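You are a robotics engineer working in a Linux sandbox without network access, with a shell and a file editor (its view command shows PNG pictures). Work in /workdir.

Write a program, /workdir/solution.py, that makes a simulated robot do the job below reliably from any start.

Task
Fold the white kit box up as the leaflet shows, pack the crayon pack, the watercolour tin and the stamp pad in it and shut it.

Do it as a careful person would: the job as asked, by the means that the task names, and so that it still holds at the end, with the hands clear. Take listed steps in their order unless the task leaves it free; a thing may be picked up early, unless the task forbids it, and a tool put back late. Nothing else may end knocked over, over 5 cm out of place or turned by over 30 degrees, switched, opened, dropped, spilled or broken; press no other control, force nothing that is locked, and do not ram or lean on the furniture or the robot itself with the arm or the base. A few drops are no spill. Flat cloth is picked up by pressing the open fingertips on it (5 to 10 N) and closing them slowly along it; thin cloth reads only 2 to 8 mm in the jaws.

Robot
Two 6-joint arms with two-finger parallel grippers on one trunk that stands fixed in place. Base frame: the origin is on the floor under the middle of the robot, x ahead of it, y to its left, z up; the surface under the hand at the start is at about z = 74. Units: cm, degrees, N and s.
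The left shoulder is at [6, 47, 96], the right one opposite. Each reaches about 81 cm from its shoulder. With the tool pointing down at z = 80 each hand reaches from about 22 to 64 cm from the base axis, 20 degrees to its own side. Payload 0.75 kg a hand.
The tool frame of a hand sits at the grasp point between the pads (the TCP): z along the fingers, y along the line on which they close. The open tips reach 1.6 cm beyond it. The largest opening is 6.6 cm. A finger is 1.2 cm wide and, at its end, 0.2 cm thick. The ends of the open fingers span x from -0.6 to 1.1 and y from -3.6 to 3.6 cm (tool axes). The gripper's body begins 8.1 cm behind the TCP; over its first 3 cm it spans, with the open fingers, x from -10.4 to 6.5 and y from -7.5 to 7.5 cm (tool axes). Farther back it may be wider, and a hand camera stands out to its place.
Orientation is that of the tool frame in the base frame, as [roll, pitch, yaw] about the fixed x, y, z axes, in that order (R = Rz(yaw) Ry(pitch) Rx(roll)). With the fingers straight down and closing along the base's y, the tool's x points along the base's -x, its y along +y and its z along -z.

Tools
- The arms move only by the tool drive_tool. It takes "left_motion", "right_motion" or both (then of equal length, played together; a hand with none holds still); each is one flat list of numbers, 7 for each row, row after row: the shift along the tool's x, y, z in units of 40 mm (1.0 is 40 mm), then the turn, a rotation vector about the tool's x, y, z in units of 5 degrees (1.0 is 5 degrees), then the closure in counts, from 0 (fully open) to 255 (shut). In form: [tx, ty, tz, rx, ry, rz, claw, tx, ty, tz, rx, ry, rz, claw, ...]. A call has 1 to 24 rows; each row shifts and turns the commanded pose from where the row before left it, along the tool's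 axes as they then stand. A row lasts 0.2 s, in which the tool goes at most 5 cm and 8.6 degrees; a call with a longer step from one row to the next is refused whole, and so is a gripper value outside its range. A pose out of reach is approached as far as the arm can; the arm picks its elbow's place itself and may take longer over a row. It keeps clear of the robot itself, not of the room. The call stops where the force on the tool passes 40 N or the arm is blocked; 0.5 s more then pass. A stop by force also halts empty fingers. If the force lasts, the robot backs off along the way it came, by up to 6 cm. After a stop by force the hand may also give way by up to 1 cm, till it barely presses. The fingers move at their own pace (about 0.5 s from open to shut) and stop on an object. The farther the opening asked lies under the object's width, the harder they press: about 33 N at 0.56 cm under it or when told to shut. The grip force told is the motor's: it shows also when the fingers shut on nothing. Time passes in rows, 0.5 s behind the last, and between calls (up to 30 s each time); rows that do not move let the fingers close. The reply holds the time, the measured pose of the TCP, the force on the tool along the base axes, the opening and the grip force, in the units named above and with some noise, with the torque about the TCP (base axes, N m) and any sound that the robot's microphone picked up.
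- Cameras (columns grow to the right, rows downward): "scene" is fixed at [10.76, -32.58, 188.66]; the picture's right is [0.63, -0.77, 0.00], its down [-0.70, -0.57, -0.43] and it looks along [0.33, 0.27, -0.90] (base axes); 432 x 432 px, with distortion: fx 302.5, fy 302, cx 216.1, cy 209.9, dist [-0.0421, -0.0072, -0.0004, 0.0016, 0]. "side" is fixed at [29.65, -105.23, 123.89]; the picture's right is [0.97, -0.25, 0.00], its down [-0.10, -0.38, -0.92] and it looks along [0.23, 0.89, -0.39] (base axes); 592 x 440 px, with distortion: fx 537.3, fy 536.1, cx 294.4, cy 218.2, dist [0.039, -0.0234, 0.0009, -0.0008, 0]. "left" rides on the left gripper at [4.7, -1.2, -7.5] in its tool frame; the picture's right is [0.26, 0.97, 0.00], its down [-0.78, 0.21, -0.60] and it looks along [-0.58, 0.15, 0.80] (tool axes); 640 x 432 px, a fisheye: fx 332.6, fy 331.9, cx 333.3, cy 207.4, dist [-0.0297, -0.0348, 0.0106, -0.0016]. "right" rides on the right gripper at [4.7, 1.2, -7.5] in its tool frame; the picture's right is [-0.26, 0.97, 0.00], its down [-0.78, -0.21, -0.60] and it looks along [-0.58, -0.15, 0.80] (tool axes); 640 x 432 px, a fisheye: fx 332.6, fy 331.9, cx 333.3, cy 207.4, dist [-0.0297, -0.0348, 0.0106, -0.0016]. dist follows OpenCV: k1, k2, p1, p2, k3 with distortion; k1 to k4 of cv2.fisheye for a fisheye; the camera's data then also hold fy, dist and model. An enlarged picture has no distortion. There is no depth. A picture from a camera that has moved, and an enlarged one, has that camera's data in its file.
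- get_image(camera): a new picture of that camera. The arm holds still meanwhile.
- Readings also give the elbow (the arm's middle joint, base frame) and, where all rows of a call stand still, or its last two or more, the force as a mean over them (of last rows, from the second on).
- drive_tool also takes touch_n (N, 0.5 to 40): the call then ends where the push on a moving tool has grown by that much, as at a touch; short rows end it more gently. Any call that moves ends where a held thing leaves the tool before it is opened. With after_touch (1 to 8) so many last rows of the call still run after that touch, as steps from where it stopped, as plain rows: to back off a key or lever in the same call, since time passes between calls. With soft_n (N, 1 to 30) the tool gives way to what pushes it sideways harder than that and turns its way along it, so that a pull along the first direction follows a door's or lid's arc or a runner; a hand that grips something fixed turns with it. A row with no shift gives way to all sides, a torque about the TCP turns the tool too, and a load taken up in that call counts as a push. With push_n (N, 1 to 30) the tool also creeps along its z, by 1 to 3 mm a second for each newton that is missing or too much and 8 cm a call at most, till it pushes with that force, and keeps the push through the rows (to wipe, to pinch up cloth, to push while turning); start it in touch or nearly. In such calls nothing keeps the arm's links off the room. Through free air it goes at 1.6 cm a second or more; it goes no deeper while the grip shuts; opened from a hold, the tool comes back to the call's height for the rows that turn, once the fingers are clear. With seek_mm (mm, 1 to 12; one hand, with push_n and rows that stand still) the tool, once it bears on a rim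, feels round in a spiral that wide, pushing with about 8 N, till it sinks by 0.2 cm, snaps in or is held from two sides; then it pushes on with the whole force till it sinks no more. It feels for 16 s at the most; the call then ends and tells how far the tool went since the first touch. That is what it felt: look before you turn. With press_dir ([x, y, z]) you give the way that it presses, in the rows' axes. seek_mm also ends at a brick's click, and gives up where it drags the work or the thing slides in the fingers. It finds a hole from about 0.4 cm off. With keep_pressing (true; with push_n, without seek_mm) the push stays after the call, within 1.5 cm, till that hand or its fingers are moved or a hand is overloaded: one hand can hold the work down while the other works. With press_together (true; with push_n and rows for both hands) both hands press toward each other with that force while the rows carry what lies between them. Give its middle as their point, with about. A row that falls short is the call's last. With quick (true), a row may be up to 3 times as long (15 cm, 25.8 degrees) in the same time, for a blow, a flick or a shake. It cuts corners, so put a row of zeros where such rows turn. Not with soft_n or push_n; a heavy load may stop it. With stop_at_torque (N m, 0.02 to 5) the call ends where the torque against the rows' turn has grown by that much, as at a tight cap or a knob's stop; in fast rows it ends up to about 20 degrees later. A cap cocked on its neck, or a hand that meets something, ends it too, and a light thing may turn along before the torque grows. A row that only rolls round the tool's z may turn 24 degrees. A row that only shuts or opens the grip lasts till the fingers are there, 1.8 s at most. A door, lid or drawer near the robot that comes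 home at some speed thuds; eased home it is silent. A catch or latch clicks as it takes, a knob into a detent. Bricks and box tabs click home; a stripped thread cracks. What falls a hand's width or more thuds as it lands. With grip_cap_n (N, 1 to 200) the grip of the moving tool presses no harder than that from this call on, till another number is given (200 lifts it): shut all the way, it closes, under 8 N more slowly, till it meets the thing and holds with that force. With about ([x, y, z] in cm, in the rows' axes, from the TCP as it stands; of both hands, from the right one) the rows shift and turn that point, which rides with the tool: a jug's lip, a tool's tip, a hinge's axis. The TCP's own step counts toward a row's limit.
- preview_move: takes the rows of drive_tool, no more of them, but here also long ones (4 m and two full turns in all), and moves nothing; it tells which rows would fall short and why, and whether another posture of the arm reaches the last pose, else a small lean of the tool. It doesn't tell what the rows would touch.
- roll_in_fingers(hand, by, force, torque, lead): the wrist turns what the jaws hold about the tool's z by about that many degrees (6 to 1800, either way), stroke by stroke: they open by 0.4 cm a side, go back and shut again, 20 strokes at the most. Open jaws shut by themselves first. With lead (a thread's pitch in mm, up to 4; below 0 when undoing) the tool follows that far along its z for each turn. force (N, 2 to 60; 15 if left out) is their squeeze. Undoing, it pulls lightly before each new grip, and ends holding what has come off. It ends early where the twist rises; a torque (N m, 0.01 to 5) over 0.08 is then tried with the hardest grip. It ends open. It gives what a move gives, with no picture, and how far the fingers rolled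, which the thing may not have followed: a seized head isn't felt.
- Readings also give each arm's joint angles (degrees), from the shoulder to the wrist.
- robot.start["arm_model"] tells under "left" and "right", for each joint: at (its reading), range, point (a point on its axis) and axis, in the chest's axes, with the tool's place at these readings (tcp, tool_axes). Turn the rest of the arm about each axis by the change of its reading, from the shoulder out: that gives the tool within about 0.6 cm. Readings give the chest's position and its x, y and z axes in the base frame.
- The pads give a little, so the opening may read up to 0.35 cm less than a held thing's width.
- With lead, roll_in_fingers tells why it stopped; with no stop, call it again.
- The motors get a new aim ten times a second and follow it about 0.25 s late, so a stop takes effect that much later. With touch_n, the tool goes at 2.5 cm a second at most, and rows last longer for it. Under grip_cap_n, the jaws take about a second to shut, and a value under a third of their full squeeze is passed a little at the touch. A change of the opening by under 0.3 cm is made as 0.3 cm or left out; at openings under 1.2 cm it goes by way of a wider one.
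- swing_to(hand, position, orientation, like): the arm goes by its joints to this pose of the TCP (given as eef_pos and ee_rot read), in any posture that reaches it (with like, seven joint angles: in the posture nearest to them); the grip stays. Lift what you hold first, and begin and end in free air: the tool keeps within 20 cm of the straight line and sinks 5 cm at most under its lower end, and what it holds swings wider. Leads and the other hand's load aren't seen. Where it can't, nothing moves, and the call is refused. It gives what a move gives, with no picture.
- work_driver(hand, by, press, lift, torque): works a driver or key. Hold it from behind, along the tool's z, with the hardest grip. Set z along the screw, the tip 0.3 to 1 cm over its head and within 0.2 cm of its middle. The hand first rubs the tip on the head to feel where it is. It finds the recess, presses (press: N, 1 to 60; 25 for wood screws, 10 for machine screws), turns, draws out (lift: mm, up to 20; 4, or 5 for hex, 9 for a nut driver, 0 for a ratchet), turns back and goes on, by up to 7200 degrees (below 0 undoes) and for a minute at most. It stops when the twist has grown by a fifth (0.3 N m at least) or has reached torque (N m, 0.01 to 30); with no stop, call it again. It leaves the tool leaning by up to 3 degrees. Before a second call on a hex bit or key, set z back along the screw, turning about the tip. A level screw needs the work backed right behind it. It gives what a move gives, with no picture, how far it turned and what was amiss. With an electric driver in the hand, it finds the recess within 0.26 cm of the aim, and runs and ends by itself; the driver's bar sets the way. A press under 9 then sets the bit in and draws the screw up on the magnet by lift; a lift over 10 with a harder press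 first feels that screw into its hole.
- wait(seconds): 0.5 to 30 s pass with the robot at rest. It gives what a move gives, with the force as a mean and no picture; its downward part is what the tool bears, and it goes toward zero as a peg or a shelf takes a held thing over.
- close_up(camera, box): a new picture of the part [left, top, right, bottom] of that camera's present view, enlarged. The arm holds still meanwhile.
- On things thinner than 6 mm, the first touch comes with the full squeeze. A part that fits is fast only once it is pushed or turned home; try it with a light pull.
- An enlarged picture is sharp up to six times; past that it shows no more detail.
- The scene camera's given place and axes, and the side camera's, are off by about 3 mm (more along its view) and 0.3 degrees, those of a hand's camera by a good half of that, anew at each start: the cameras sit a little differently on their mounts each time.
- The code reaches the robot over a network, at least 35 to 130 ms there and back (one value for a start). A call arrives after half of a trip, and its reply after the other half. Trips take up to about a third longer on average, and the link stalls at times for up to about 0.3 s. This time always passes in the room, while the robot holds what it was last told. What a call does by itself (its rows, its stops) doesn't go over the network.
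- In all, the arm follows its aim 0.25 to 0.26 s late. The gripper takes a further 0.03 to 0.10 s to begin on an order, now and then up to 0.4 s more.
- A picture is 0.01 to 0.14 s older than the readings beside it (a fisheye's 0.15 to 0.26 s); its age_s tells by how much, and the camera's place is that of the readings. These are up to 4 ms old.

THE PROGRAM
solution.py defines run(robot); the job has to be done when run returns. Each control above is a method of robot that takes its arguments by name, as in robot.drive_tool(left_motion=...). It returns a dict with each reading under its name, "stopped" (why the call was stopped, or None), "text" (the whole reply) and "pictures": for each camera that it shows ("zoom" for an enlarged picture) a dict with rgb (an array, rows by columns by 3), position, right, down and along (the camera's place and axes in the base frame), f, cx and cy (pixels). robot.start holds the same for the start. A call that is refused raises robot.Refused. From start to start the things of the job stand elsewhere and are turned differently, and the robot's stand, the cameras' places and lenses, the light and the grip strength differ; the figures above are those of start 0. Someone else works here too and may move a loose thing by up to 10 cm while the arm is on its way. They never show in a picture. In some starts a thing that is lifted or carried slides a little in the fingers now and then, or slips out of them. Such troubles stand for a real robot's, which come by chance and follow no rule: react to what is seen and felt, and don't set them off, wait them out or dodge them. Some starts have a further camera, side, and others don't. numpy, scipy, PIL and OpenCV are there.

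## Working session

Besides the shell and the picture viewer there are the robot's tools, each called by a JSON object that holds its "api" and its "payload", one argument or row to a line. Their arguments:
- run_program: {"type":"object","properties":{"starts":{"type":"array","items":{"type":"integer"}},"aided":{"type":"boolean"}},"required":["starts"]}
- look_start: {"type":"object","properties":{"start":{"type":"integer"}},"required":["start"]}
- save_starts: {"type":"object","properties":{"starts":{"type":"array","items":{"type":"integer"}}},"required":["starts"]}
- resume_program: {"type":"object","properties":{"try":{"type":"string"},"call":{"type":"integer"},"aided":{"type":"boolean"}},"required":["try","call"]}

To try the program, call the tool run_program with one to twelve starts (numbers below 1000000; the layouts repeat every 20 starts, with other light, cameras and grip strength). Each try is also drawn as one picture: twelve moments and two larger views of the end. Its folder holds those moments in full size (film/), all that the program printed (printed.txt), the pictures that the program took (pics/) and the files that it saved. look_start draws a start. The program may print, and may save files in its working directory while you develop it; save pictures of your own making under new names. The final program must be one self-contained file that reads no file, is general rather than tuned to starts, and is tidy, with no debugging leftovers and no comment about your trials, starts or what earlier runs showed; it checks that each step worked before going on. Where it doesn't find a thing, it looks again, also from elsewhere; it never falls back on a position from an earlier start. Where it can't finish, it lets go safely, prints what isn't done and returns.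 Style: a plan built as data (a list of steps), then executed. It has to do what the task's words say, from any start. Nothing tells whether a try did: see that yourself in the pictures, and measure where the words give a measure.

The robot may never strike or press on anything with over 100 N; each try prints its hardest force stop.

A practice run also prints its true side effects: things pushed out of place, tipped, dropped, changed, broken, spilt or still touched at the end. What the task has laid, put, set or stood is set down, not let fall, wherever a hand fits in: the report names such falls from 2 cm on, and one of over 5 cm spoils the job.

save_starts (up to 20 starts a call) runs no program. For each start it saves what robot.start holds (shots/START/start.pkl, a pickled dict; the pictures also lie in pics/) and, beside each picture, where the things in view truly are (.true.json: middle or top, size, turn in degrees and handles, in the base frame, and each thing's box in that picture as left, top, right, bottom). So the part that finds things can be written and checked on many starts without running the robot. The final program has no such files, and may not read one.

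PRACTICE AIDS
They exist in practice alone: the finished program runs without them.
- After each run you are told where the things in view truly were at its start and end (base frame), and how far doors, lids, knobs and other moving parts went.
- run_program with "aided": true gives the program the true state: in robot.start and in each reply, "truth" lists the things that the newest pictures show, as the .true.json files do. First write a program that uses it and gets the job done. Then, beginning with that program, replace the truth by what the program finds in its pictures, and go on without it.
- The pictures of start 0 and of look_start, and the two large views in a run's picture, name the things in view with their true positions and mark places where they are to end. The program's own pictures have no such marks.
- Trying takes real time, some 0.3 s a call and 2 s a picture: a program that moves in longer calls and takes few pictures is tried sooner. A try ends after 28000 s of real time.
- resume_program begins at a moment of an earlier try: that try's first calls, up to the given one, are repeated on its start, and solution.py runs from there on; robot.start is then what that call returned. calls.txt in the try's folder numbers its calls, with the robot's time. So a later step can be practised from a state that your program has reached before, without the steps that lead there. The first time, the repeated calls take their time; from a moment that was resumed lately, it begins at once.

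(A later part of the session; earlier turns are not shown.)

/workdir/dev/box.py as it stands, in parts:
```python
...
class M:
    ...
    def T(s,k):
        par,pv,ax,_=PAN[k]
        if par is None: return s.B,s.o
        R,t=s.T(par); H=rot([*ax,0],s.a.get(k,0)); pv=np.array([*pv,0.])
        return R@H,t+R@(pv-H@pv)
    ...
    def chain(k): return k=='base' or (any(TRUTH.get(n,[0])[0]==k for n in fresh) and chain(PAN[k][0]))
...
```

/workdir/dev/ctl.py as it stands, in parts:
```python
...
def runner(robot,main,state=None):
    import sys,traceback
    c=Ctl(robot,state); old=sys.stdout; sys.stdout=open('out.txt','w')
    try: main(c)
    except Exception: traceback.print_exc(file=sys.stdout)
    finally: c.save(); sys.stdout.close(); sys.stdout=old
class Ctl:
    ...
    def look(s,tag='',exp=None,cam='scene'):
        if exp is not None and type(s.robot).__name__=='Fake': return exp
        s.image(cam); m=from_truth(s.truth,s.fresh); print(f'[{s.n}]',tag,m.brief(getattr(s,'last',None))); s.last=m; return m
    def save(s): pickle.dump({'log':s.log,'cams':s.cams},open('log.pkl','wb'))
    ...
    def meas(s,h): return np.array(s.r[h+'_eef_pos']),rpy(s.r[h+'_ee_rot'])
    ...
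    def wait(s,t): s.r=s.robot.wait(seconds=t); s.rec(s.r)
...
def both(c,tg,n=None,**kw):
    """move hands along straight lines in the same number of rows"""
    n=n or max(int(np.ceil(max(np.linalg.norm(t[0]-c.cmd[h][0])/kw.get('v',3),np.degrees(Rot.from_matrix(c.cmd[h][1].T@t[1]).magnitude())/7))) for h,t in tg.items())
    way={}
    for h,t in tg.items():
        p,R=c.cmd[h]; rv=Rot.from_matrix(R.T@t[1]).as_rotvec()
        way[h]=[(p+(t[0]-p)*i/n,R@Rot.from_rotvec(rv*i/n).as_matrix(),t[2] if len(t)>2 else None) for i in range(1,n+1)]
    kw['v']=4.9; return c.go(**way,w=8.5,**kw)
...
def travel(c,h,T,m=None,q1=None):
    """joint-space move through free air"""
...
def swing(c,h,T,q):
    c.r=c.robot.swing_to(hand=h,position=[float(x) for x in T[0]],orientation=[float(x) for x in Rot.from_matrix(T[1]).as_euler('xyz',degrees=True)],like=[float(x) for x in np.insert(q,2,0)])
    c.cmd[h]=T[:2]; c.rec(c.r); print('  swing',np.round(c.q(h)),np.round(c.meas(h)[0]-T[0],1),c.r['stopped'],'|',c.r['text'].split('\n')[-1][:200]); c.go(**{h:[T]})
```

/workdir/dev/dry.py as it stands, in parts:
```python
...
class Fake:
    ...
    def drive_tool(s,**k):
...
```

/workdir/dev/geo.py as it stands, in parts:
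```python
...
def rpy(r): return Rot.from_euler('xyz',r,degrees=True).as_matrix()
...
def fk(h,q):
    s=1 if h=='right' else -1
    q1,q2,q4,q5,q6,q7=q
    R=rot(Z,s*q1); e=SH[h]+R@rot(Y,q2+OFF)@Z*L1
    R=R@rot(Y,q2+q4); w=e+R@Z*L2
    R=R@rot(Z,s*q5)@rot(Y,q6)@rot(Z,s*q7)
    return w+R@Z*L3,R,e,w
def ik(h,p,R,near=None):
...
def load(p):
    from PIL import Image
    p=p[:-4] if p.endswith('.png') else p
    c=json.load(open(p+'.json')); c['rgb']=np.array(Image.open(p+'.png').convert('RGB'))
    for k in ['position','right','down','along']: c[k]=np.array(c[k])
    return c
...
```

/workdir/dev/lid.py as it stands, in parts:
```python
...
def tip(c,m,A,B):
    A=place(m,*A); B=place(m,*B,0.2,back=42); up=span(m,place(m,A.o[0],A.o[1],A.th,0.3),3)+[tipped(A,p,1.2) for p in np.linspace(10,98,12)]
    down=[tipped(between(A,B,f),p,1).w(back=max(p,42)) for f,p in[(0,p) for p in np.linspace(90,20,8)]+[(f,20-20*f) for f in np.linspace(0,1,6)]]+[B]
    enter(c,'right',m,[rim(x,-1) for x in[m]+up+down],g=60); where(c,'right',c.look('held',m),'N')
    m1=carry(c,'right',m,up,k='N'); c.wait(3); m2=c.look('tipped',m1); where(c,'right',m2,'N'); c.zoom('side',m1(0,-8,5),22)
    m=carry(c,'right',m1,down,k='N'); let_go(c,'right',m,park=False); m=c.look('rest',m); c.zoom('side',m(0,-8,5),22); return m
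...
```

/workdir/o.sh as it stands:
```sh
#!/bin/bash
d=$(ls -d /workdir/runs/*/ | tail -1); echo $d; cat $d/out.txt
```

```bash
cd /workdir && for s in 0 7 12; do echo "#### $s"; grep -v -e '^ *File' -e '~~' -e '\^\^' runs/066_start$s/out.txt | grep -v '^    [a-z]' | cut -c1-200 | tail -24; done; grep real runs/066_start4/out.txt; python3 - <<'E'
import pickle,json,numpy as np
for s in range(20):
    d=pickle.load(open(f'/workdir/shots/{s}/start.pkl','rb'))
    print(s,d['chest position'],np.round(d['chest axes'][0],3),np.round(d['chest axes'][2],3),d['right_eef_pos'],d['left_eef_pos'],'side' in d['pictures'],np.round(d['pictures']['scene']['position']),d['pictures']['scene']['rgb'].shape[:2],round(d['pictures']['scene']['f']))
E
```

```text
#### 0
    [(array([ 0.4, 15.4,  0.4]), [-4.5, 3.6, 15.0]), (array([  0.2, -28.9,   0.3]), [-4.3, -3.3, 15.8])]
[7]  o [39.  -3.2 74.2] th 20 up [-0.  0.] 
    [(array([-2.5, 15.1,  0.4]), [11.6, -1.8, 16.3]), (array([  0.3, -29. ,   0.2]), [3.1, -2.6, 13.9])]
[9]  o [36.5 -3.8 74.2] th 25 up [-0. -0.] 
    [(array([-3.3, 15.1,  0.4]), [8.8, 1.9, 16.5]), (array([  0.3, -29. ,   0.2]), [8.2, -2.2, 13.2])]
  CLOSE room 10 left (np.float64(-0.7), 'platform')
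[11]  o [36.2 -3.9 74.2] th 25 up [-0. -0.] 
    [(array([-3.3, 15.1,  0.4]), [9.1, 0.8, 18.0]), (array([  0.2, -29. ,   0.2]), [10.0, 0.9, 10.4])]
[14] dragged o [36.2 -3.8 74.2] th 25 up [0. 0.] 
  CLOSE room 17 left (np.float64(0.3), 'platform')
  CLOSE room 18 left (np.float64(-0.1), 'platform')
  CLOSE room 19 left (np.float64(-0.1), 'platform')
  CLOSE room 20 left (np.float64(0.4), 'platform')
  CLOSE room 21 left (np.float64(0.0), 'platform')
pinched 0.23
[25]  o [35.5 -3.8 75.7] th 25 up [1. 7.] Nf=2 Nb=3 front=7 top=10 inner=13 back=4 lid=3
[28] prebent o [41.6 -6.3 74.6] th 8 up [ 3. -0.] N=3 Nf=1 Nb=1 front=4 top=13 inner=95 back=1 lid=0
   left tip on inner [-8.6 15.7 -0.2] z [-0.4  -0.92  0.01] y [-0.02  0.   -1.  ] F [-8.4, 11.3, 2.5] err [ 0.5  0.2 -0.1]
[30] grip left 110 3.78 [5.2, -5.2, -2.3]
[32] rest o [40.1 -6.1 74.2] th 8 up [ 0. -0.] N=1 front=-0 top=3 inner=54
  STOP stopped in row 3 (left hand): the force on the tool passed its limit at 42 N (the readings are from after the 
real 87.10525298118591
Traceback (most recent call last):
RuntimeError: force stop
#### 7
[1]  o [43.8 -3.2 74.1] th -16.0 up [-0. -0.] 
[4]  l tip [48.56 11.57 74.43] err [ 0.52 -0.13  1.2 ] F [-1.8, 2.8, 10.0] w 0.0 q [40 47 77  0 43  0]
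[4]  r tip [ 36.1  -31.08  74.44] err [0.48 0.47 1.21] F [-6.3, -5.5, 25.8] w 0.0 q [ 26  20 132  10  17 -24]
[5]  o [43.8 -3.2 74.2] th -16 up [-0.  0.] 
    [(array([ 0.5, 15.5,  0.3]), [-1.8, 2.8, 10.0]), (array([  0.3, -29. ,   0.3]), [-6.3, -5.5, 25.8])]
[7]  o [39.  -2.4 74.2] th 15 up [-0. -0.] 
    [(array([-4.4, 13.8,  0.3]), [11.6, -8.3, 10.4]), (array([  1.4, -28.5,   0.3]), [-14.9, -0.3, 15.6])]
  CLOSE room 8 left (np.float64(-0.9), 'platform')
  TXT left hand out of reach, approached as far as the arm can: row 4 (row 4: the arm would meet the robot's body; short by 0.6 cm and 0.0 degrees)
real 22.837689638137817
Traceback (most recent call last):
RuntimeError: reach
#### 12
[1]  o [37.9 -1.3 74.1] th -6.1 up [ 0. -0.] 
[4]  l tip [40.02 14.12 74.48] err [0.47 0.02 1.23] F [-4.7, 6.0, 18.3] w 0.0 q [ 44  35 101  -2  31   6]
[4]  r tip [ 35.14 -30.08  74.38] err [0.37 0.57 1.22] F [-9.5, -6.9, 31.3] w 0.0 q [ 28  20 132  10  17 -21]
[5]  o [37.9 -1.3 74.1] th -6 up [-0. -0.] 
    [(array([ 0.4, 15.6,  0.4]), [-4.7, 6.0, 18.3]), (array([  0.3, -28.9,   0.2]), [-9.5, -6.9, 31.3])]
  STOP stopped in row 2 (right hand): the force on the tool passed its limit at 44 N (the readings are from after the
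real 10.408902168273926
Traceback (most recent call last):
RuntimeError: force stop
real 223.7682809829712
0 [-0.0, 0.02, 96.0] [ 1. -0.  0.] [0. 0. 1.] [28.92, -0.27, 94.57] [32.26, 35.42, 105.79] True [ 11. -33. 189.] (432, 432) 302
1 [0.01, 0.0, 96.0] [ 1. -0.  0.] [0. 0. 1.] [28.87, -2.76, 104.02] [37.4, 36.2, 101.68] True [  4. -46. 217.] (432, 432) 428
2 [0.01, -0.0, 96.01] [ 1. -0.  0.] [0. 0. 1.] [28.79, -3.16, 102.27] [39.54, 40.53, 106.17] True [  4.  19. 220.] (432, 432) 525
3 [0.01, -0.02, 96.0] [ 1. -0.  0.] [0. 0. 1.] [28.85, -1.5, 97.57] [34.26, 30.06, 101.49] True [ 10.  -9. 190.] (432, 432) 353
4 [0.0, -0.01, 96.01] [ 1. -0.  0.] [0. 0. 1.] [28.79, 2.53, 94.48] [35.52, 45.65, 101.35] True [ 11.   0. 192.] (432, 432) 326
5 [0.0, -0.01, 96.0] [ 1. -0.  0.] [0. 0. 1.] [28.78, -3.49, 102.48] [40.3, 36.25, 99.32] True [ 26. -42. 184.] (432, 432) 341
6 [-0.01, 0.0, 96.01] [ 1. -0.  0.] [0. 0. 1.] [28.89, 0.48, 94.54] [40.75, 39.88, 106.79] True [ 21. -13. 192.] (432, 432) 299
7 [0.01, -0.0, 96.0] [ 1. -0.  0.] [0. 0. 1.] [34.9, -5.65, 99.24] [36.51, 27.07, 106.87] True [ 51.   0. 188.] (432, 432) 286
8 [-0.01, 0.0, 96.0] [ 1. -0.  0.] [0. 0. 1.] [28.92, 0.82, 94.55] [34.7, 32.79, 106.63] True [ 11.   8. 187.] (432, 432) 330
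9 [0.0, -0.01, 96.0] [ 1. -0.  0.] [0. 0. 1.] [28.7, -3.52, 94.65] [40.18, 34.2, 103.82] True [ 45. -18. 192.] (432, 432) 329
10 [-0.0, -0.02, 96.01] [ 1. -0.  0.] [0. 0. 1.] [28.91, -1.57, 97.6] [32.63, 36.13, 102.77] True [ 16. -31. 187.] (432, 432) 313
11 [0.01, -0.0, 95.99] [ 1. -0.  0.] [0. 0. 1.] [28.84, -2.55, 94.62] [37.74, 39.3, 99.08] True [ 16. -24. 191.] (432, 432) 302
12 [0.0, 0.02, 95.99] [ 1. -0.  0.] [0. 0. 1.] [29.03, 0.17, 105.74] [33.58, 35.9, 101.5] True [ 44. -30. 191.] (432, 432) 322
13 [0.0, 0.01, 96.01] [ 1. -0.  0.] [0. 0. 1.] [35.31, -2.36, 99.19] [35.33, 36.73, 105.84] True [ -1.   6. 221.] (432, 432) 505
14 [0.01, -0.02, 96.0] [ 1. -0.  0.] [0. 0. 1.] [28.67, -3.73, 94.55] [41.9, 42.4, 102.19] True [ 14. -36. 187.] (432, 432) 321
15 [-0.01, 0.0, 95.97] [ 1. -0.  0.] [0. 0. 1.] [28.94, 1.27, 94.54] [32.62, 41.35, 103.36] True [  2. -24. 220.] (432, 432) 409
16 [0.0, 0.0, 96.0] [ 1. -0.  0.] [0. 0. 1.] [29.03, -0.31, 103.68] [42.33, 32.31, 97.6] True [ 18. -17. 191.] (432, 432) 306
17 [-0.02, 0.01, 96.0] [ 1. -0.  0.] [0. 0. 1.] [28.73, -3.62, 94.64] [41.56, 37.13, 103.53] True [ 24. -14. 193.] (432, 432) 328
18 [0.01, -0.01, 96.0] [1. 0. 0.] [0. 0. 1.] [28.88, -1.78, 94.62] [43.58, 40.96, 106.14] True [ 18. -27. 190.] (432, 432) 317
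19 [-0.0, -0.0, 96.01] [ 1. -0.  0.] [0. 0. 1.] [28.75, -3.24, 94.6] [39.44, 40.28, 99.89] True [ 22. -44. 187.] (432, 432) 332
```

```bash
cd /workdir
cat > tmp/fr.py <<'E'
import sys,pickle,glob; sys.path.insert(0,'/workdir/dev')
from ctl import *
def jac(h,q):
    p,R=fk(h,q)[:2]; J=np.zeros((6,6))
    for j in range(6):
        d=np.zeros(6); d[j]=1e-3; p1,R1=fk(h,q+d)[:2]; J[:3,j]=(p1-p)/np.radians(1e-3)/100; J[3:,j]=Rot.from_matrix(R1@R.T).as_rotvec()/np.radians(1e-3)
    return J
import matplotlib
E
python3 -c "import matplotlib" 2>&1; cat > tmp/fr.py <<'E'
import sys,pickle,glob; sys.path.insert(0,'/workdir/dev')
from ctl import *
def jac(h,q):
    p,R=fk(h,q)[:2]; J=np.zeros((6,6))
    for j in range(6):
        d=np.zeros(6); d[j]=1e-3; p1,R1=fk(h,q+d)[:2]; J[:3,j]=(p1-p)/np.radians(1e-3)/100; J[3:,j]=Rot.from_matrix(R1@R.T).as_rotvec()/np.radians(1e-3)
    return J
for run in ['066_start4','066_start0','064_start4']:
  d=pickle.load(open(f'/workdir/runs/{run}/log.pkl','rb'))
  for h in('left','right'):
    E=[];T=[];Q=[];last=None
    for e in d['log']:
        r=e['r']
        if h+'_eef_pos' not in r or r.get('stopped'): continue
        q=np.array(r[h+'_joint angles'])[[0,1,3,4,5,6]]
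        qm=ik(h,np.array(r[h+'_eef_pos']),rpy(r[h+'_ee_rot']),q); qc=ik(h,*e['cmd'][h],q)
        if qc is None or qm is None or abs(q[4])<15: continue
        if last is not None and np.abs(qc-last).max()<1e-6: continue
        last=qc; E.append(qc-qm); T.append(-jac(h,q).T@np.r_[r[h+'_force'],r[h+'_moment']]); Q.append(q)
    E=np.array(E);T=np.array(T)
    print(run,h,len(E))
    for j in range(6):
        A=np.c_[E[:,j],np.ones(len(E))]; k=np.linalg.lstsq(A,T[:,j],rcond=None)[0]
        print('  j',j,'err pct',np.round(np.percentile(E[:,j],[5,20,35,50,65,80,95]),2),'Nm/deg',np.round(k,2),'res',np.round((A@k-T[:,j]).std(),2))
E
python3 tmp/fr.py
```

```text
Traceback (most recent call last):
  File "<string>", line 1, in <module>
    import matplotlib
ModuleNotFoundError: No module named 'matplotlib'
066_start4 left 30
  j 0 err pct [-0.05  0.08  0.23  0.38  0.45  0.58  1.53] Nm/deg [ 2.05 -0.74] res 0.65
  j 1 err pct [-1.99 -1.31  0.21  0.56  0.69  0.89  1.62] Nm/deg [1.64 0.93] res 1.83
  j 2 err pct [-0.93 -0.75 -0.52 -0.23  0.07  0.2   0.61] Nm/deg [3.01 0.24] res 1.11
  j 3 err pct [-0.01  0.41  0.57  0.82  0.96  1.38  1.8 ] Nm/deg [ 0.29 -0.09] res 0.34
  j 4 err pct [-1.08 -0.45 -0.17 -0.09  0.02  0.24  0.75] Nm/deg [ 0.05 -0.45] res 0.92
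  j 5 err pct [-1.2  -0.94 -0.46 -0.35 -0.05  0.11  0.53] Nm/deg [0.03 0.01] res 0.05
066_start4 right 22
  j 0 err pct [-0.24 -0.18 -0.03  0.04  0.19  0.3   0.59] Nm/deg [0.51 0.13] res 0.44
  j 1 err pct [-1.16 -0.21  0.85  0.94  1.1   1.2   1.35] Nm/deg [1.16 0.47] res 1.96
  j 2 err pct [-0.61 -0.45 -0.19  0.03  0.29  0.38  0.99] Nm/deg [4.51 0.39] res 0.95
  j 3 err pct [-1.96 -1.54 -1.1  -0.75 -0.48 -0.24 -0.16] Nm/deg [-0.09 -0.13] res 0.19
  j 4 err pct [-0.48 -0.39 -0.15  0.11  0.2   0.24  0.39] Nm/deg [0.66 0.07] res 1.09
  j 5 err pct [0.16 0.24 0.39 0.52 0.89 1.12 1.32] Nm/deg [ 0.11 -0.06] res 0.07
066_start0 left 20
  j 0 err pct [0.07 0.25 0.47 0.69 0.86 1.17 1.89] Nm/deg [ 1.97 -1.01] res 0.84
  j 1 err pct [-2.07 -0.39 -0.    0.17  0.42  0.9   1.12] Nm/deg [2.42 1.8 ] res 2.37
  j 2 err pct [-0.7  -0.4  -0.02  0.29  0.73  0.94  1.28] Nm/deg [ 4.39 -1.07] res 1.37
  j 3 err pct [0.22 0.41 0.85 1.09 1.59 1.93 2.36] Nm/deg [ 0.32 -0.22] res 0.46
  j 4 err pct [-1.02 -0.6  -0.45 -0.33 -0.12  0.29  0.36] Nm/deg [-0.5  -0.45] res 1.1
  j 5 err pct [-1.33 -1.15 -0.72 -0.37 -0.25 -0.04  0.32] Nm/deg [0.05 0.03] res 0.07
066_start0 right 9
  j 0 err pct [-0.17 -0.06  0.16  0.22  0.54  0.58  1.1 ] Nm/deg [0.69 0.44] res 0.77
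  j 1 err pct [-1.08  0.13  0.65  0.82  0.9   1.08  1.38] Nm/deg [2.93 1.63] res 1.94
  j 2 err pct [-0.37 -0.25 -0.16  0.13  0.29  0.85  1.31] Nm/deg [4.27 0.53] res 1.3
  j 3 err pct [-1.93 -1.84 -1.84 -1.81 -1.79 -1.73 -1.3 ] Nm/deg [-0.31 -0.38] res 0.14
  j 4 err pct [-0.56 -0.31 -0.22 -0.1   0.    0.16  0.83] Nm/deg [1.12 0.25] res 1.08
  j 5 err pct [0.68 1.29 1.39 1.45 1.71 1.82 1.95] Nm/deg [0.02 0.01] res 0.06
064_start4 left 79
  j 0 err pct [-0.21 -0.09  0.1   0.21  0.34  0.52  0.72] Nm/deg [ 1.37 -0.21] res 0.61
  j 1 err pct [-2.05 -0.9   0.08  0.43  0.66  0.99  2.37] Nm/deg [2.19 0.98] res 2.0
  j 2 err pct [-0.99 -0.6  -0.4  -0.12  0.21  0.42  1.09] Nm/deg [3.79 0.28] res 1.42
  j 3 err pct [-0.21  0.38  0.62  0.72  0.86  1.14  1.55] Nm/deg [ 0.63 -0.54] res 0.47
  j 4 err pct [-0.86 -0.44 -0.28 -0.11  0.08  0.21  0.56] Nm/deg [-0.11 -0.67] res 1.28
  j 5 err pct [-1.19 -0.91 -0.6  -0.43 -0.18  0.13  0.49] Nm/deg [0.04 0.02] res 0.06
064_start4 right 103
  j 0 err pct [-0.38 -0.22 -0.1   0.03  0.1   0.19  0.45] Nm/deg [ 1.05 -0.05] res 0.62
  j 1 err pct [-1.86 -0.62 -0.2   0.66  0.9   1.16  1.4 ] Nm/deg [0.93 0.27] res 1.51
  j 2 err pct [-1.03 -0.6  -0.31 -0.01  0.13  0.31  0.55] Nm/deg [2.62 0.22] res 1.39
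  j 3 err pct [-1.41 -0.96 -0.59 -0.29 -0.09  0.19  0.49] Nm/deg [0.14 0.04] res 0.34
  j 4 err pct [-0.74 -0.28 -0.17 -0.    0.1   0.29  0.58] Nm/deg [-0.1  -0.26] res 1.16
  j 5 err pct [-0.68 -0.21 -0.02  0.15  0.35  0.64  1.24] Nm/deg [ 0.05 -0.01] res 0.06
```

```bash
cd /workdir && cat > solution.py <<'E'
import sys; sys.path.insert(0,'/workdir/dev')
from chain import *
def run(robot): runner(robot,main)
def main(c):
    W=c.look(); rng=np.random.default_rng(1); data=[]
    for TL,TR in[(at([34,24,92],aim(-50,60)),at([34,-22,92],aim(40,60))),(at([48,22,92],aim(-40,45,-60)),at([46,-18,94],aim(35,45,60))),(at([30,28,88],aim(-60,75,90)),at([30,-30,88],aim(50,50,-90)))]:
        Q={}
        for h,T in(('right',TR),('left',TL)):
            Q[h]=ik(h,*T[:2]); swing(c,h,T,Q[h])
        q0={h:Q[h].copy() for h in Q}
        for i in range(14):
            way={};st={}
            for h in Q:
                q1=q0[h]+rng.uniform(-1,1,6)*[4,4,5,10,8,10]*(1 if i<10 else 0) if i<11 else Q[h]+rng.choice([-1,1],6)*rng.uniform(0.3,2.5,6)
                way[h]=[fk(h,Q[h]+(q1-Q[h])*f)[:2] for f in(.25,.5,.75,1)]; st[h]=q1-Q[h]; Q[h]=q1
            c.go(**way,v=4.9,w=8.5)
            for h in Q: data.append((h,Q[h],st[h],ik(h,*c.meas(h),Q[h]),c.q(h),c.r[h+'_force'],c.r[h+'_moment']))
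    pickle.dump(data,open('fric.pkl','wb'))
    RL=aim(-40,70); RR=aim(40,62); a=(0,13,0.15); b=(0,-27,0.15)
    for h,T in(('right',at(W(*b)+Z*8,RR,255)),('left',at(W(*a)+Z*8,RL,255))): travel(c,h,T)
    both(c,{h:(c.cmd[h][0]-Z*7,c.cmd[h][1]) for h in Q})
    def raw(tag,**kw):
        t=c.r['t']; r=c.robot.drive_tool(**kw); c.r=r; c.rec(r)
        print(tag,round(r['t']-t,1),r['stopped'],[(np.round(c.tip(h),2),r[h+'_force']) for h in('left','right')],c.truth['white kit box']['centre'],c.truth['white kit box']['yaw'])
        print('    ',[l[:260] for l in r['text'].split('\n') if not re.match(r'(t:|left_|right_|chest|left joints|right joints|stopped|stops so far|$)',l)])
    still=[0,0,0,0,0,0,255]
    try: raw('R press',right_motion=still*10,push_n=8,press_dir=list(RR.T@-Z),keep_pressing=True)
    except c.robot.Refused as e: print(e); raw('R press',right_motion=still*10,push_n=8,keep_pressing=True)
    raw('L press',left_motion=still*10,push_n=8,keep_pressing=True)
    c.r=c.robot.wait(seconds=2); c.rec(c.r); print([(np.round(c.tip(h),2),c.r[h+'_force']) for h in('left','right')])
    d=np.array([-1.0,0,0])
    raw('drag',left_motion=(list(RL.T@d/4)+[0,0,0,255])*6,right_motion=(list(RR.T@d/4)+[0,0,0,255])*6,push_n=6)
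    raw('drag',left_motion=(list(RL.T@-d/4)+[0,0,0,255])*6,right_motion=(list(RR.T@-d/4)+[0,0,0,255])*6,push_n=6,keep_pressing=True)
    raw('L up',left_motion=(list(RL.T@Z/4)+[0,0,0,255])*4)
    raw('R up',right_motion=(list(RR.T@Z/4)+[0,0,0,255])*4)
    raw('R down touch',right_motion=(list(RR.T@-Z/8)+[0,0,0,255])*14,touch_n=5)
    raw('L down touch',left_motion=(list(RL.T@-Z/8)+[0,0,0,255])*14,touch_n=5)
E
python3 - <<'E'
import sys; sys.path.insert(0,'/workdir/dev')
from chain import *
for TL,TR in[(at([34,24,92],aim(-50,60)),at([34,-22,92],aim(40,60))),(at([48,22,92],aim(-40,45,-60)),at([46,-18,94],aim(35,45,60))),(at([30,28,88],aim(-60,75,90)),at([30,-30,88],aim(50,50,-90)))]:
    print(np.round(ik('left',*TL[:2])),np.round(ik('right',*TR[:2])))
E
```

```text
[ 35. -11. 132.  15.  30. -26.] [ 42.  -9. 130.  -3.  28.   4.]
[ 26.   7. 119.  45.  14.   6.] [ 36.   5. 117.  -3.  13.  63.]
[  34.   -9.  135.   10.   41. -122.] [  24.  -20.  156.   69.   18. -178.]
```

```bash
cd /workdir && python3 - <<'E'
s=open('solution.py').read()
s=s.replace("(at([48,22,92],aim(-40,45,-60)),at([46,-18,94],aim(35,45,60))),(at([30,28,88],aim(-60,75,90)),at([30,-30,88],aim(50,50,-90)))","(at([48,20,88],aim(-40,65,-60)),at([46,-14,88],aim(35,65,60))),(at([30,28,88],aim(-60,75,60)),at([32,-30,88],aim(40,75,-40)))")
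open('solution.py','w').write(s)
E
```

```text
(no output)
```

{"api": "run_program", "payload": {
  "starts": [12],
  "aided": true
}}

```text
start 12: the program ran to its end; ended at 102 s after 67 calls; force stops 1, the hardest at 47 N; side effects: kit box front is still touched; picture: runs/067_start12/film.png
truly, at the start (base frame, cm): white kit box middle [37.9, -1.3, 74.1], turned 174.0 degrees; crayon pack middle [34.8, 30.7, 75.4], turned -74.0 degrees; white kit box inside top [37.9, -1.5, 74.3], turned 174.0 degrees; watercolour tin middle [43.7, 32.9, 75.4], turned -79.0 degrees; stamp pad middle [52.7, 35.0, 75.5], turned -73.0 degrees; goods board middle [43.7, 32.9, 74.3], turned -77.0 degrees; white kit box right side middle [25.9, 0.0, 74.1], turned to -0.0 degrees (shut 90.0, open 0.0); white kit box right front ear middle [27.1, 10.6, 74.1], turned to -0.0 degrees (shut 90.0, open 0.0); white kit box right back ear middle [24.8, -10.7, 74.1], turned to 0.0 degrees (shut 90.0, open 0.0); white kit box front wall middle [39.0, 9.4, 74.1], turned to -0.0 degrees (shut 90.0, open 0.0); white kit box back wall middle [36.8, -12.1, 74.1], turned to -0.0 degrees (shut 90.0, open 0.0); white kit box inner wall middle [39.7, 15.3, 74.1], turned to -0.0 degrees (shut 90.0, open 0.0); white kit box wall top middle [39.4, 12.4, 74.1], turned to -0.0 degrees (shut 90.0, open 0.0); white kit box left side middle [49.9, -2.6, 74.1], turned to 0.0 degrees (shut 90.0, open 0.0); white kit box right lid wing middle [24.7, -21.5, 74.1], turned to 0.0 degrees (shut 90.0, open 0.0); white kit box left front ear middle [51.0, 8.1, 74.1], turned to -0.0 degrees (shut 90.0, open 0.0)
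truly, at the end (base frame, cm): white kit box middle [36.0, -1.2, 74.2], turned 174.0 degrees; crayon pack middle [34.8, 30.7, 75.4], turned -74.0 degrees; white kit box inside top [35.9, -1.3, 74.3], turned 174.0 degrees; watercolour tin middle [43.7, 32.9, 75.4], turned -79.0 degrees; stamp pad middle [52.7, 35.0, 75.5], turned -73.0 degrees; white kit box wall top middle [37.5, 12.6, 74.1], turned to 0.2 degrees (shut 90.0, open 0.0); white kit box front wall middle [37.2, 9.6, 74.1], turned to -0.0 degrees (shut 90.0, open 0.0); white kit box inner wall middle [37.8, 15.5, 74.2], turned to -0.0 degrees (shut 90.0, open 0.0); white kit box lid flap middle [32.5, -31.9, 74.2], turned to 0.2 degrees (shut 90.0, open 0.0); white kit box lid middle [33.6, -22.1, 74.2], turned to 0.0 degrees (shut 90.0, open 0.0); white kit box right front ear middle [25.2, 10.9, 74.2], turned to 0.0 degrees (shut 90.0, open 0.0); white kit box right lid wing middle [22.6, -21.3, 74.2], turned to 0.1 degrees (shut 90.0, open 0.0); white kit box left front ear middle [49.1, 8.2, 74.2], turned to 0.0 degrees (shut 90.0, open 0.0); white kit box left lid wing middle [44.5, -23.7, 74.2], turned to 0.1 degrees (shut 90.0, open 0.0); white kit box back wall middle [34.7, -11.9, 74.2], turned to -0.0 degrees (shut 90.0, open 0.0); white kit box right side middle [24.0, 0.2, 74.2], turned to 0.0 degrees (shut 90.0, open 0.0)
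truly, parts that move: white kit box right side turns from 90 (shut) to 0 (open) degrees: -0 at the start, -0 to -0 on the way, 0 at the end; white kit box right front ear turns from 90 (shut) to 0 (open) degrees: -0 at the start, -0 to -0 on the way, 0 at the end; white kit box right back ear turns from 90 (shut) to 0 (open) degrees: 0 at the start, 0 to 0 on the way, 0 at the end; white kit box front wall turns from 90 (shut) to 0 (open) degrees: -0 at the start, -0 to -0 on the way, -0 at the end; white kit box back wall turns from 90 (shut) to 0 (open) degrees: -0 at the start, -0 to -0 on the way, -0 at the end; white kit box inner wall turns from 90 (shut) to 0 (open) degrees: -0 at the start, -0 to -0 on the way, -0 at the end; white kit box wall top turns from 90 (shut) to 0 (open) degrees: -0 at the start, -0 to 0.2 on the way, 0.2 at the end; white kit box left side turns from 90 (shut) to 0 (open) degrees: 0 at the start, 0 to 0 on the way, 0 at the end
```

```bash
cd /workdir && ./o.sh | cut -c1-330; cat > tmp/fr2.py <<'E'
import pickle,glob,numpy as np
np.set_printoptions(suppress=True,linewidth=200)
D=pickle.load(open(sorted(glob.glob('/workdir/runs/*/fric.pkl'))[-1],'rb'))
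for h in('left','right'):
  d=[x for x in D if x[0]==h]
  for b in range(3):
    x=d[14*b:14*b+14]; E=np.array([y[1]-y[3] for y in x]); S=np.array([y[2] for y in x]); out=[]
    for j in range(6):
        k=np.abs(S[:,j])>[1,2.2,1.5,2,1.5,2][j]; A=np.c_[np.sign(S[k,j]),np.ones(k.sum())]; c=np.linalg.lstsq(A,E[k,j],rcond=None)[0]; out.append(f'{c[0]:.2f}{c[1]:+.2f}({(A@c-E[k,j]).std():.2f})')
    print(h,np.round(x[10][1]),*out)
print(np.round(np.array([y[3]-y[4] for y in D]).mean(0),2),np.round(np.array([y[3]-y[4] for y in D]).std(0),2))
E
python3 tmp/fr2.py
```

```text
/workdir/runs/067_start12/
[1]  o [37.9 -1.3 74.1] th -6.1 up [ 0. -0.] 
  swing [ 42.  -7. 130.  -2.  29.   4.] [-0.1 -0.  -1.1] None | chest axes: [[1.0, 0.0, 0.0], [0.0, 1.0, 0.0], [0.0, 0.0, 1.0]]
  swing [ 35. -10. 132.  15.  31. -26.] [0.1 0.1 0.1] None | chest axes: [[1.0, 0.0, 0.0], [0.0, 1.0, 0.0], [0.0, 0.0, 1.0]]
  swing [40. 21. 98. -3. 37. 67.] [-0.4 -0.4 -0.7] None | chest axes: [[1.0, 0.0, 0.0], [0.0, 1.0, 0.0], [0.0, 0.0, 1.0]]
  swing [ 31.  18. 102.   7.  36.  46.] [-0.4  0.4 -0.6] None | chest axes: [[1.0, 0.0, 0.0], [0.0, 1.0, 0.0], [0.0, 0.0, 1.0]]
  swing [ 32.  -7. 134.   3.  39. -50.] [-0.1  0.  -0.8] None | chest axes: [[1.0, 0.0, 0.0], [0.0, 1.0, 0.0], [0.0, 0.0, 1.0]]
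  swing [ 34.  -7. 135.  10.  40. -92.] [ 0.1  0.1 -0.8] None | chest axes: [[1.0, 0.0, 0.0], [0.0, 1.0, 0.0], [0.0, 0.0, 1.0]]
R press 2.6 None [(array([39.24, 11.77, 75.19]), [1.6, -1.0, 2.7]), (array([ 35.25, -28.  ,  74.63]), [-3.8, -1.7, 12.6])] [38.0, -1.2, 74.2] 174.0
     []
L press 2.7 None [(array([39.21, 11.79, 74.6 ]), [-5.4, 7.0, 11.7]), (array([ 35.26, -28.01,  74.62]), [-3.1, -1.1, 11.7])] [38.1, -1.2, 74.2] 174.0
     []
[(array([39.25, 11.75, 74.59]), [-6.4, 8.4, 12.0]), (array([ 35.26, -28.01,  74.62]), [-2.9, -2.0, 11.3])]
drag 1.6 None [(array([36.27, 11.81, 74.61]), [12.7, 0.1, 12.4]), (array([ 32.34, -27.83,  74.63]), [12.5, -6.6, 20.3])] [35.6, -1.0, 74.2] 174.0
     ['right hand out of reach, approached as far as the arm can: row 5 (row 5: joint 6 at its end (1 is at the shoulder); short by 0.1 cm and 0.0 degrees)']
drag 1.2 stopped in row 4 (right hand): the force on the tool passed its limit at 47 N (the readings are from after the stop); the commanded pose is now the measured one [(array([36.88, 11.58, 74.63]), [8.5, -7.0, 2.7]), (array([ 32.8 , -27.78,  74.67]), [4.4, 0.6, 1.9])] [36.0, -1.0, 74.2] 174.0
     []
L up 1.4 None [(array([36.1 , 12.03, 77.37]), [3.7, -4.3, -6.4]), (array([ 32.66, -27.74,  74.68]), [4.1, 0.5, 1.0])] [35.9, -1.0, 74.2] 174.0
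     []
R up 1.4 None [(array([36.08, 12.04, 77.39]), [2.6, -4.2, -5.5]), (array([ 32.26, -27.9 ,  78.09]), [6.6, 1.9, -6.1])] [35.8, -1.0, 74.2] 174.0
     []
R down touch 2.3 stopped in row 9 (right hand): the force on the tool changed by as much as was asked; the commanded pose now lies on the row's line, as far along as the tool got [(array([36.13, 12.05, 77.42]), [1.3, -1.0, 0.4]), (array([ 32.04, -28.02,  74.87]), [1.3, -0.6, -7.7])] [35.8, -1.0, 74.2] 174.0
     []
L down touch 2.5 stopped in row 10 (left hand): the force on the tool changed by as much as was asked; the commanded pose now lies on the row's line, as far along as the tool got [(array([36.48, 11.64, 74.62]), [1.2, 1.1, 2.9]), (array([ 32.01, -27.97,  74.9 ]), [-2.0, -0.3, -0.6])] [36.0, -1.2, 74.2] 174.0
     []
left [ 35. -11. 132.  15.  30. -26.] 0.23+0.05(0.13) 0.89-0.79(0.08) 0.48-0.50(0.14) 0.22-0.08(0.27) 0.31-0.04(0.23) 0.17+0.11(0.29)
left [ 31.  18. 102.   7.  36.  46.] 0.21+0.04(0.09) 1.22-1.25(0.15) 0.40-0.23(0.24) 0.13-0.06(0.12) 0.30-0.17(0.21) 0.17+0.02(0.19)
left [ 34.  -9. 135.  10.  41. -92.] 0.21+0.02(0.17) 0.85-0.73(0.09) 0.49-0.38(0.17) 0.32+0.11(0.15) 0.25+0.04(0.22) 0.15+0.08(0.31)
right [ 42.  -9. 130.  -3.  28.   4.] 0.18+0.05(0.15) 0.90-0.72(0.13) 0.38-0.32(0.11) 0.31-0.15(0.44) 0.33-0.17(0.17) 0.33+0.28(0.34)
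right [40. 21. 97. -4. 37. 68.] 0.18+0.04(0.13) 1.15-1.35(0.06) 0.38-0.39(0.19) 0.10+0.07(0.28) 0.24-0.07(0.20) 0.03-0.07(0.26)
right [ 32.  -9. 135.   3.  39. -50.] 0.21-0.02(0.17) 1.04-0.76(0.16) 0.51-0.43(0.14) 0.18+0.03(0.28) 0.23-0.03(0.14) 0.47-0.01(0.29)
[-0.   -0.13  0.1   0.01  0.    0.04] [0.05 0.04 0.04 0.09 0.05 0.11]
```

```bash
cd /workdir
python3 - <<'E'
from PIL import Image
ims=[Image.open(f'/workdir/shots/{s}/pics/000_side.png').convert('RGB').resize((296,220)) for s in range(20)]
W=Image.new('RGB',(296*5,220*4))
for i,im in enumerate(ims): W.paste(im,(296*(i%5),220*(i//5)))
W.save('tmp/a.png')
E
```

```text
(no output)
```

View /workdir/tmp/a.png

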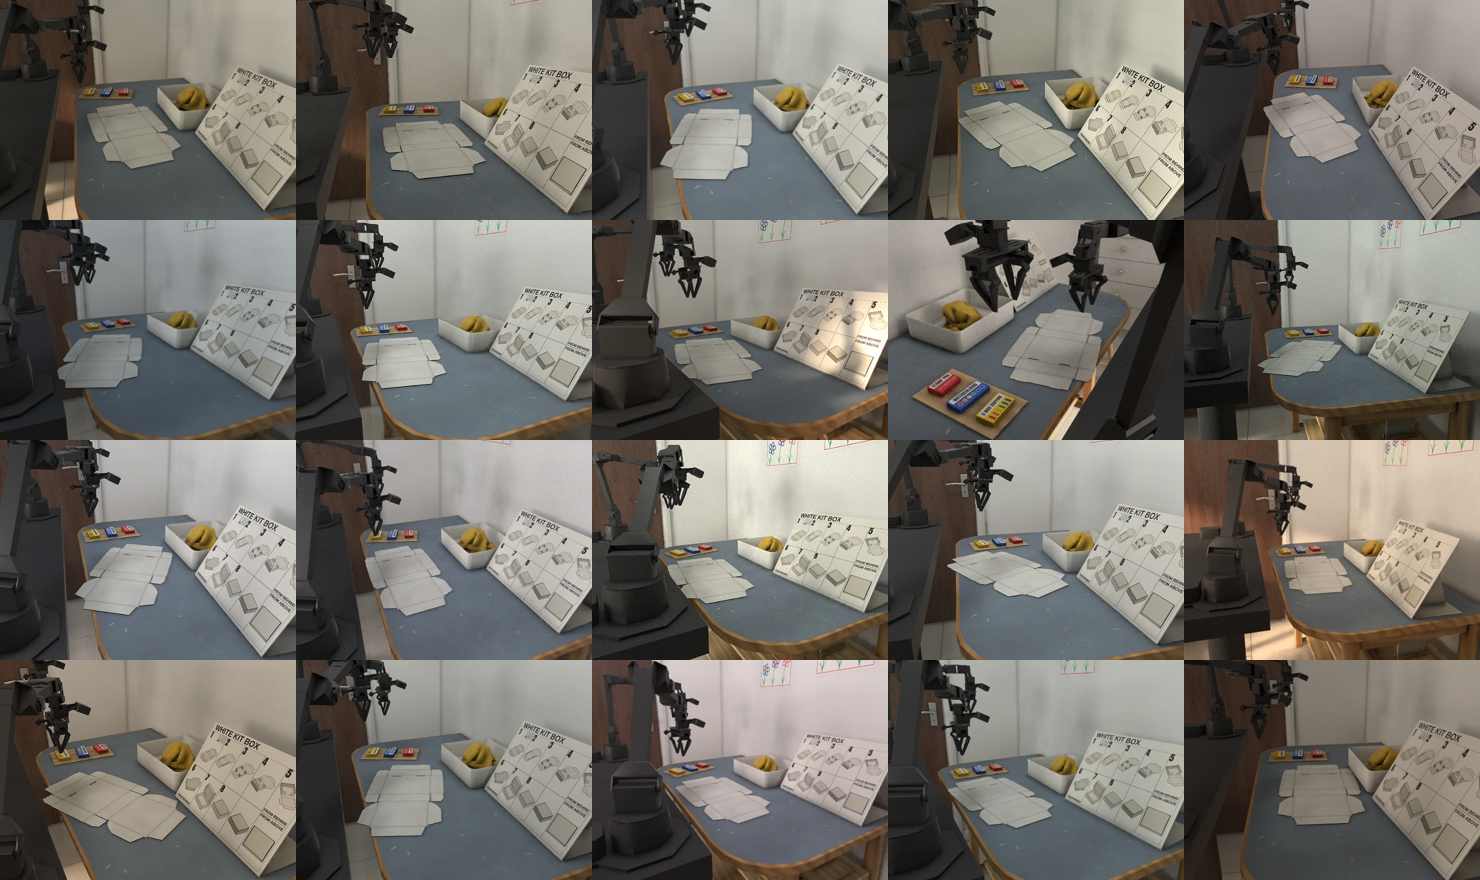

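{"api": "save_starts", "payload": {
  "starts": [20,21,22,23,24,25,26,27,28,29,30,31,32,33,34,35,36,37,38,39]
}}

```text
shots/20: start.pkl, pics/000_scene.true.json, pics/000_right.true.json, pics/000_left.true.json, pics/000_side.true.json
shots/21: start.pkl, pics/000_scene.true.json, pics/000_right.true.json, pics/000_left.true.json, pics/000_side.true.json
shots/22: start.pkl, pics/000_scene.true.json, pics/000_right.true.json, pics/000_left.true.json, pics/000_side.true.json
shots/23: start.pkl, pics/000_scene.true.json, pics/000_right.true.json, pics/000_left.true.json, pics/000_side.true.json
shots/24: start.pkl, pics/000_scene.true.json, pics/000_right.true.json, pics/000_left.true.json, pics/000_side.true.json
shots/25: start.pkl, pics/000_scene.true.json, pics/000_right.true.json, pics/000_left.true.json, pics/000_side.true.json
shots/26: start.pkl, pics/000_scene.true.json, pics/000_right.true.json, pics/000_left.true.json, pics/000_side.true.json
shots/27: start.pkl, pics/000_scene.true.json, pics/000_right.true.json, pics/000_left.true.json, pics/000_side.true.json
shots/28: start.pkl, pics/000_scene.true.json, pics/000_right.true.json, pics/000_left.true.json, pics/000_side.true.json
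shots/29: start.pkl, pics/000_scene.true.json, pics/000_right.true.json, pics/000_left.true.json, pics/000_side.true.json
shots/30: start.pkl, pics/000_scene.true.json, pics/000_right.true.json, pics/000_left.true.json, pics/000_side.true.json
shots/31: start.pkl, pics/000_scene.true.json, pics/000_right.true.json, pics/000_left.true.json, pics/000_side.true.json
shots/32: start.pkl, pics/000_scene.true.json, pics/000_right.true.json, pics/000_left.true.json, pics/000_side.true.json
shots/33: start.pkl, pics/000_scene.true.json, pics/000_right.true.json, pics/000_left.true.json, pics/000_side.true.json
shots/34: start.pkl, pics/000_scene.true.json, pics/000_right.true.json, pics/000_left.true.json, pics/000_side.true.json
shots/35: start.pkl, pics/000_scene.true.json, pics/000_right.true.json, pics/000_left.true.json, pics/000_side.true.json
shots/36: start.pkl, pics/000_scene.true.json, pics/000_right.true.json, pics/000_left.true.json, pics/000_side.true.json
shots/37: start.pkl, pics/000_scene.true.json, pics/000_right.true.json, pics/000_left.true.json, pics/000_side.true.json
shots/38: start.pkl, pics/000_scene.true.json, pics/000_right.true.json, pics/000_left.true.json, pics/000_side.true.json
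shots/39: start.pkl, pics/000_scene.true.json, pics/000_right.true.json, pics/000_left.true.json, pics/000_side.true.json
```

```bash
cd /workdir
cat > tmp/fr3.py <<'E'
import sys,pickle,glob; sys.path.insert(0,'/workdir/dev')
from ctl import *
def jac(h,q):
    p,R=fk(h,q)[:2]; J=np.zeros((6,6))
    for j in range(6):
        d=np.zeros(6); d[j]=1e-3; p1,R1=fk(h,q+d)[:2]; J[:3,j]=(p1-p)/np.radians(1e-3)/100; J[3:,j]=Rot.from_matrix(R1@R.T).as_rotvec()/np.radians(1e-3)
    return J
D=pickle.load(open('/workdir/runs/067_start12/fric.pkl','rb'))
E=np.array([x[1]-x[3] for x in D]); T=np.array([-jac(x[0],x[3]).T@np.r_[x[5],x[6]] for x in D]); T2=np.array([-jac(x[0],x[3])[:3].T@np.array(x[5]) for x in D])
for TT in(T,T2):
  for j in range(6):
    A=np.c_[E[:,j],np.ones(len(E))]; k=np.linalg.lstsq(A,TT[:,j],rcond=None)[0]; print(j,np.round(k,2),np.round((A@k-TT[:,j]).std(),2),np.round(TT[:,j].std(),2))
print(np.abs(np.array([x[6] for x in D])).mean(0),np.abs(np.array([x[5] for x in D])).mean(0))
# contact data: differences between successive presses
d=pickle.load(open('/workdir/runs/059_start4/log.pkl','rb'))
for e in d['log']:
    r=e['r']; h='left'
    if e['n'] in(186,188,190,193,196,199,202,205) and h+'_force' in r:
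        q=np.array(r[h+'_joint angles'])[[0,1,3,4,5,6]]; qm=ik(h,np.array(r[h+'_eef_pos']),rpy(r[h+'_ee_rot']),q); qc=ik(h,*e['cmd'][h],q)
        print(e['n'],np.round(q),np.round(qc-qm,2),np.round(-jac(h,q).T@np.r_[r[h+'_force'],r[h+'_moment']],2),r[h+'_force'],r[h+'_moment'])
E
python3 tmp/fr3.py
```

```text
0 [ 0.74 -0.06] 0.27 0.32
1 [0.82 0.42] 0.91 1.18
2 [4.14 1.41] 0.97 2.05
3 [0.12 0.  ] 0.13 0.14
4 [1.26 0.17] 0.96 1.05
5 [0.02 0.  ] 0.05 0.05
0 [ 0.72 -0.06] 0.27 0.32
1 [0.85 0.48] 0.95 1.23
2 [4.12 1.43] 1.0 2.06
3 [ 0.05 -0.01] 0.12 0.12
4 [0.79 0.15] 0.99 1.03
5 [-0. -0.] 0.0 0.0
[0.10845238 0.17988095 0.03916667] [3.80833333 2.72380952 2.7047619 ]
186 [  26.   26.  119.   87.   40. -132.] [ 0.16  0.58  0.2   0.79  0.04 -0.44] [ 0.02  1.27  1.03 -0.29 -0.42 -0.01] [1.0, -0.4, 2.7] [-0.14, 0.13, -0.16]
188 [  34.   33.  106.   85.   36. -122.] [ 0.32  0.74 -0.12  0.77 -0.35 -0.28] [-0.35  3.23 -0.18  0.04 -1.38  0.  ] [-5.3, 5.3, 8.4] [-0.14, 0.15, -0.2]
190 [  34.   34.  106.   88.   36. -125.] [-0.17  1.44  0.5   0.77 -0.24 -0.96] [-0.82  5.99  2.49 -0.67 -1.39 -0.  ] [-3.5, 1.2, 12.6] [0.06, -0.07, 0.1]
193 [  34.   34.  106.   90.   36. -128.] [ 0.06  2.15  0.87  0.2   0.01 -0.72] [ 0.13  8.43  4.87 -1.23 -1.28  0.02] [0.0, 0.0, 16.3] [0.11, -0.12, 0.13]
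196 [  34.   35.  106.   92.   36. -130.] [-0.05  2.93  1.14 -0.1  -0.19 -0.68] [-0.83 11.31  6.6  -1.65 -2.21  0.05] [-0.8, -1.7, 21.7] [0.06, -0.13, 0.1]
199 [  33.   35.  106.   94.   37. -132.] [-0.12  3.16  1.49 -0.2  -0.38 -0.62] [-0.62 12.31  8.42 -2.1  -2.12  0.08] [2.7, -4.8, 22.3] [0.06, -0.17, 0.1]
202 [  33.   35.  106.   95.   37. -134.] [-0.22  3.54  1.74 -0.23 -0.43 -0.72] [-1.34 13.16  8.94 -2.28 -2.66  0.04] [2.1, -6.1, 23.9] [-0.02, -0.12, 0.09]
205 [  33.   35.  106.   96.   38. -135.] [-0.21  3.88  1.81 -0.38 -0.59 -0.66] [-1.13 14.59  9.58 -2.4  -2.96  0.09] [1.9, -5.3, 26.8] [0.02, -0.18, 0.09]
```

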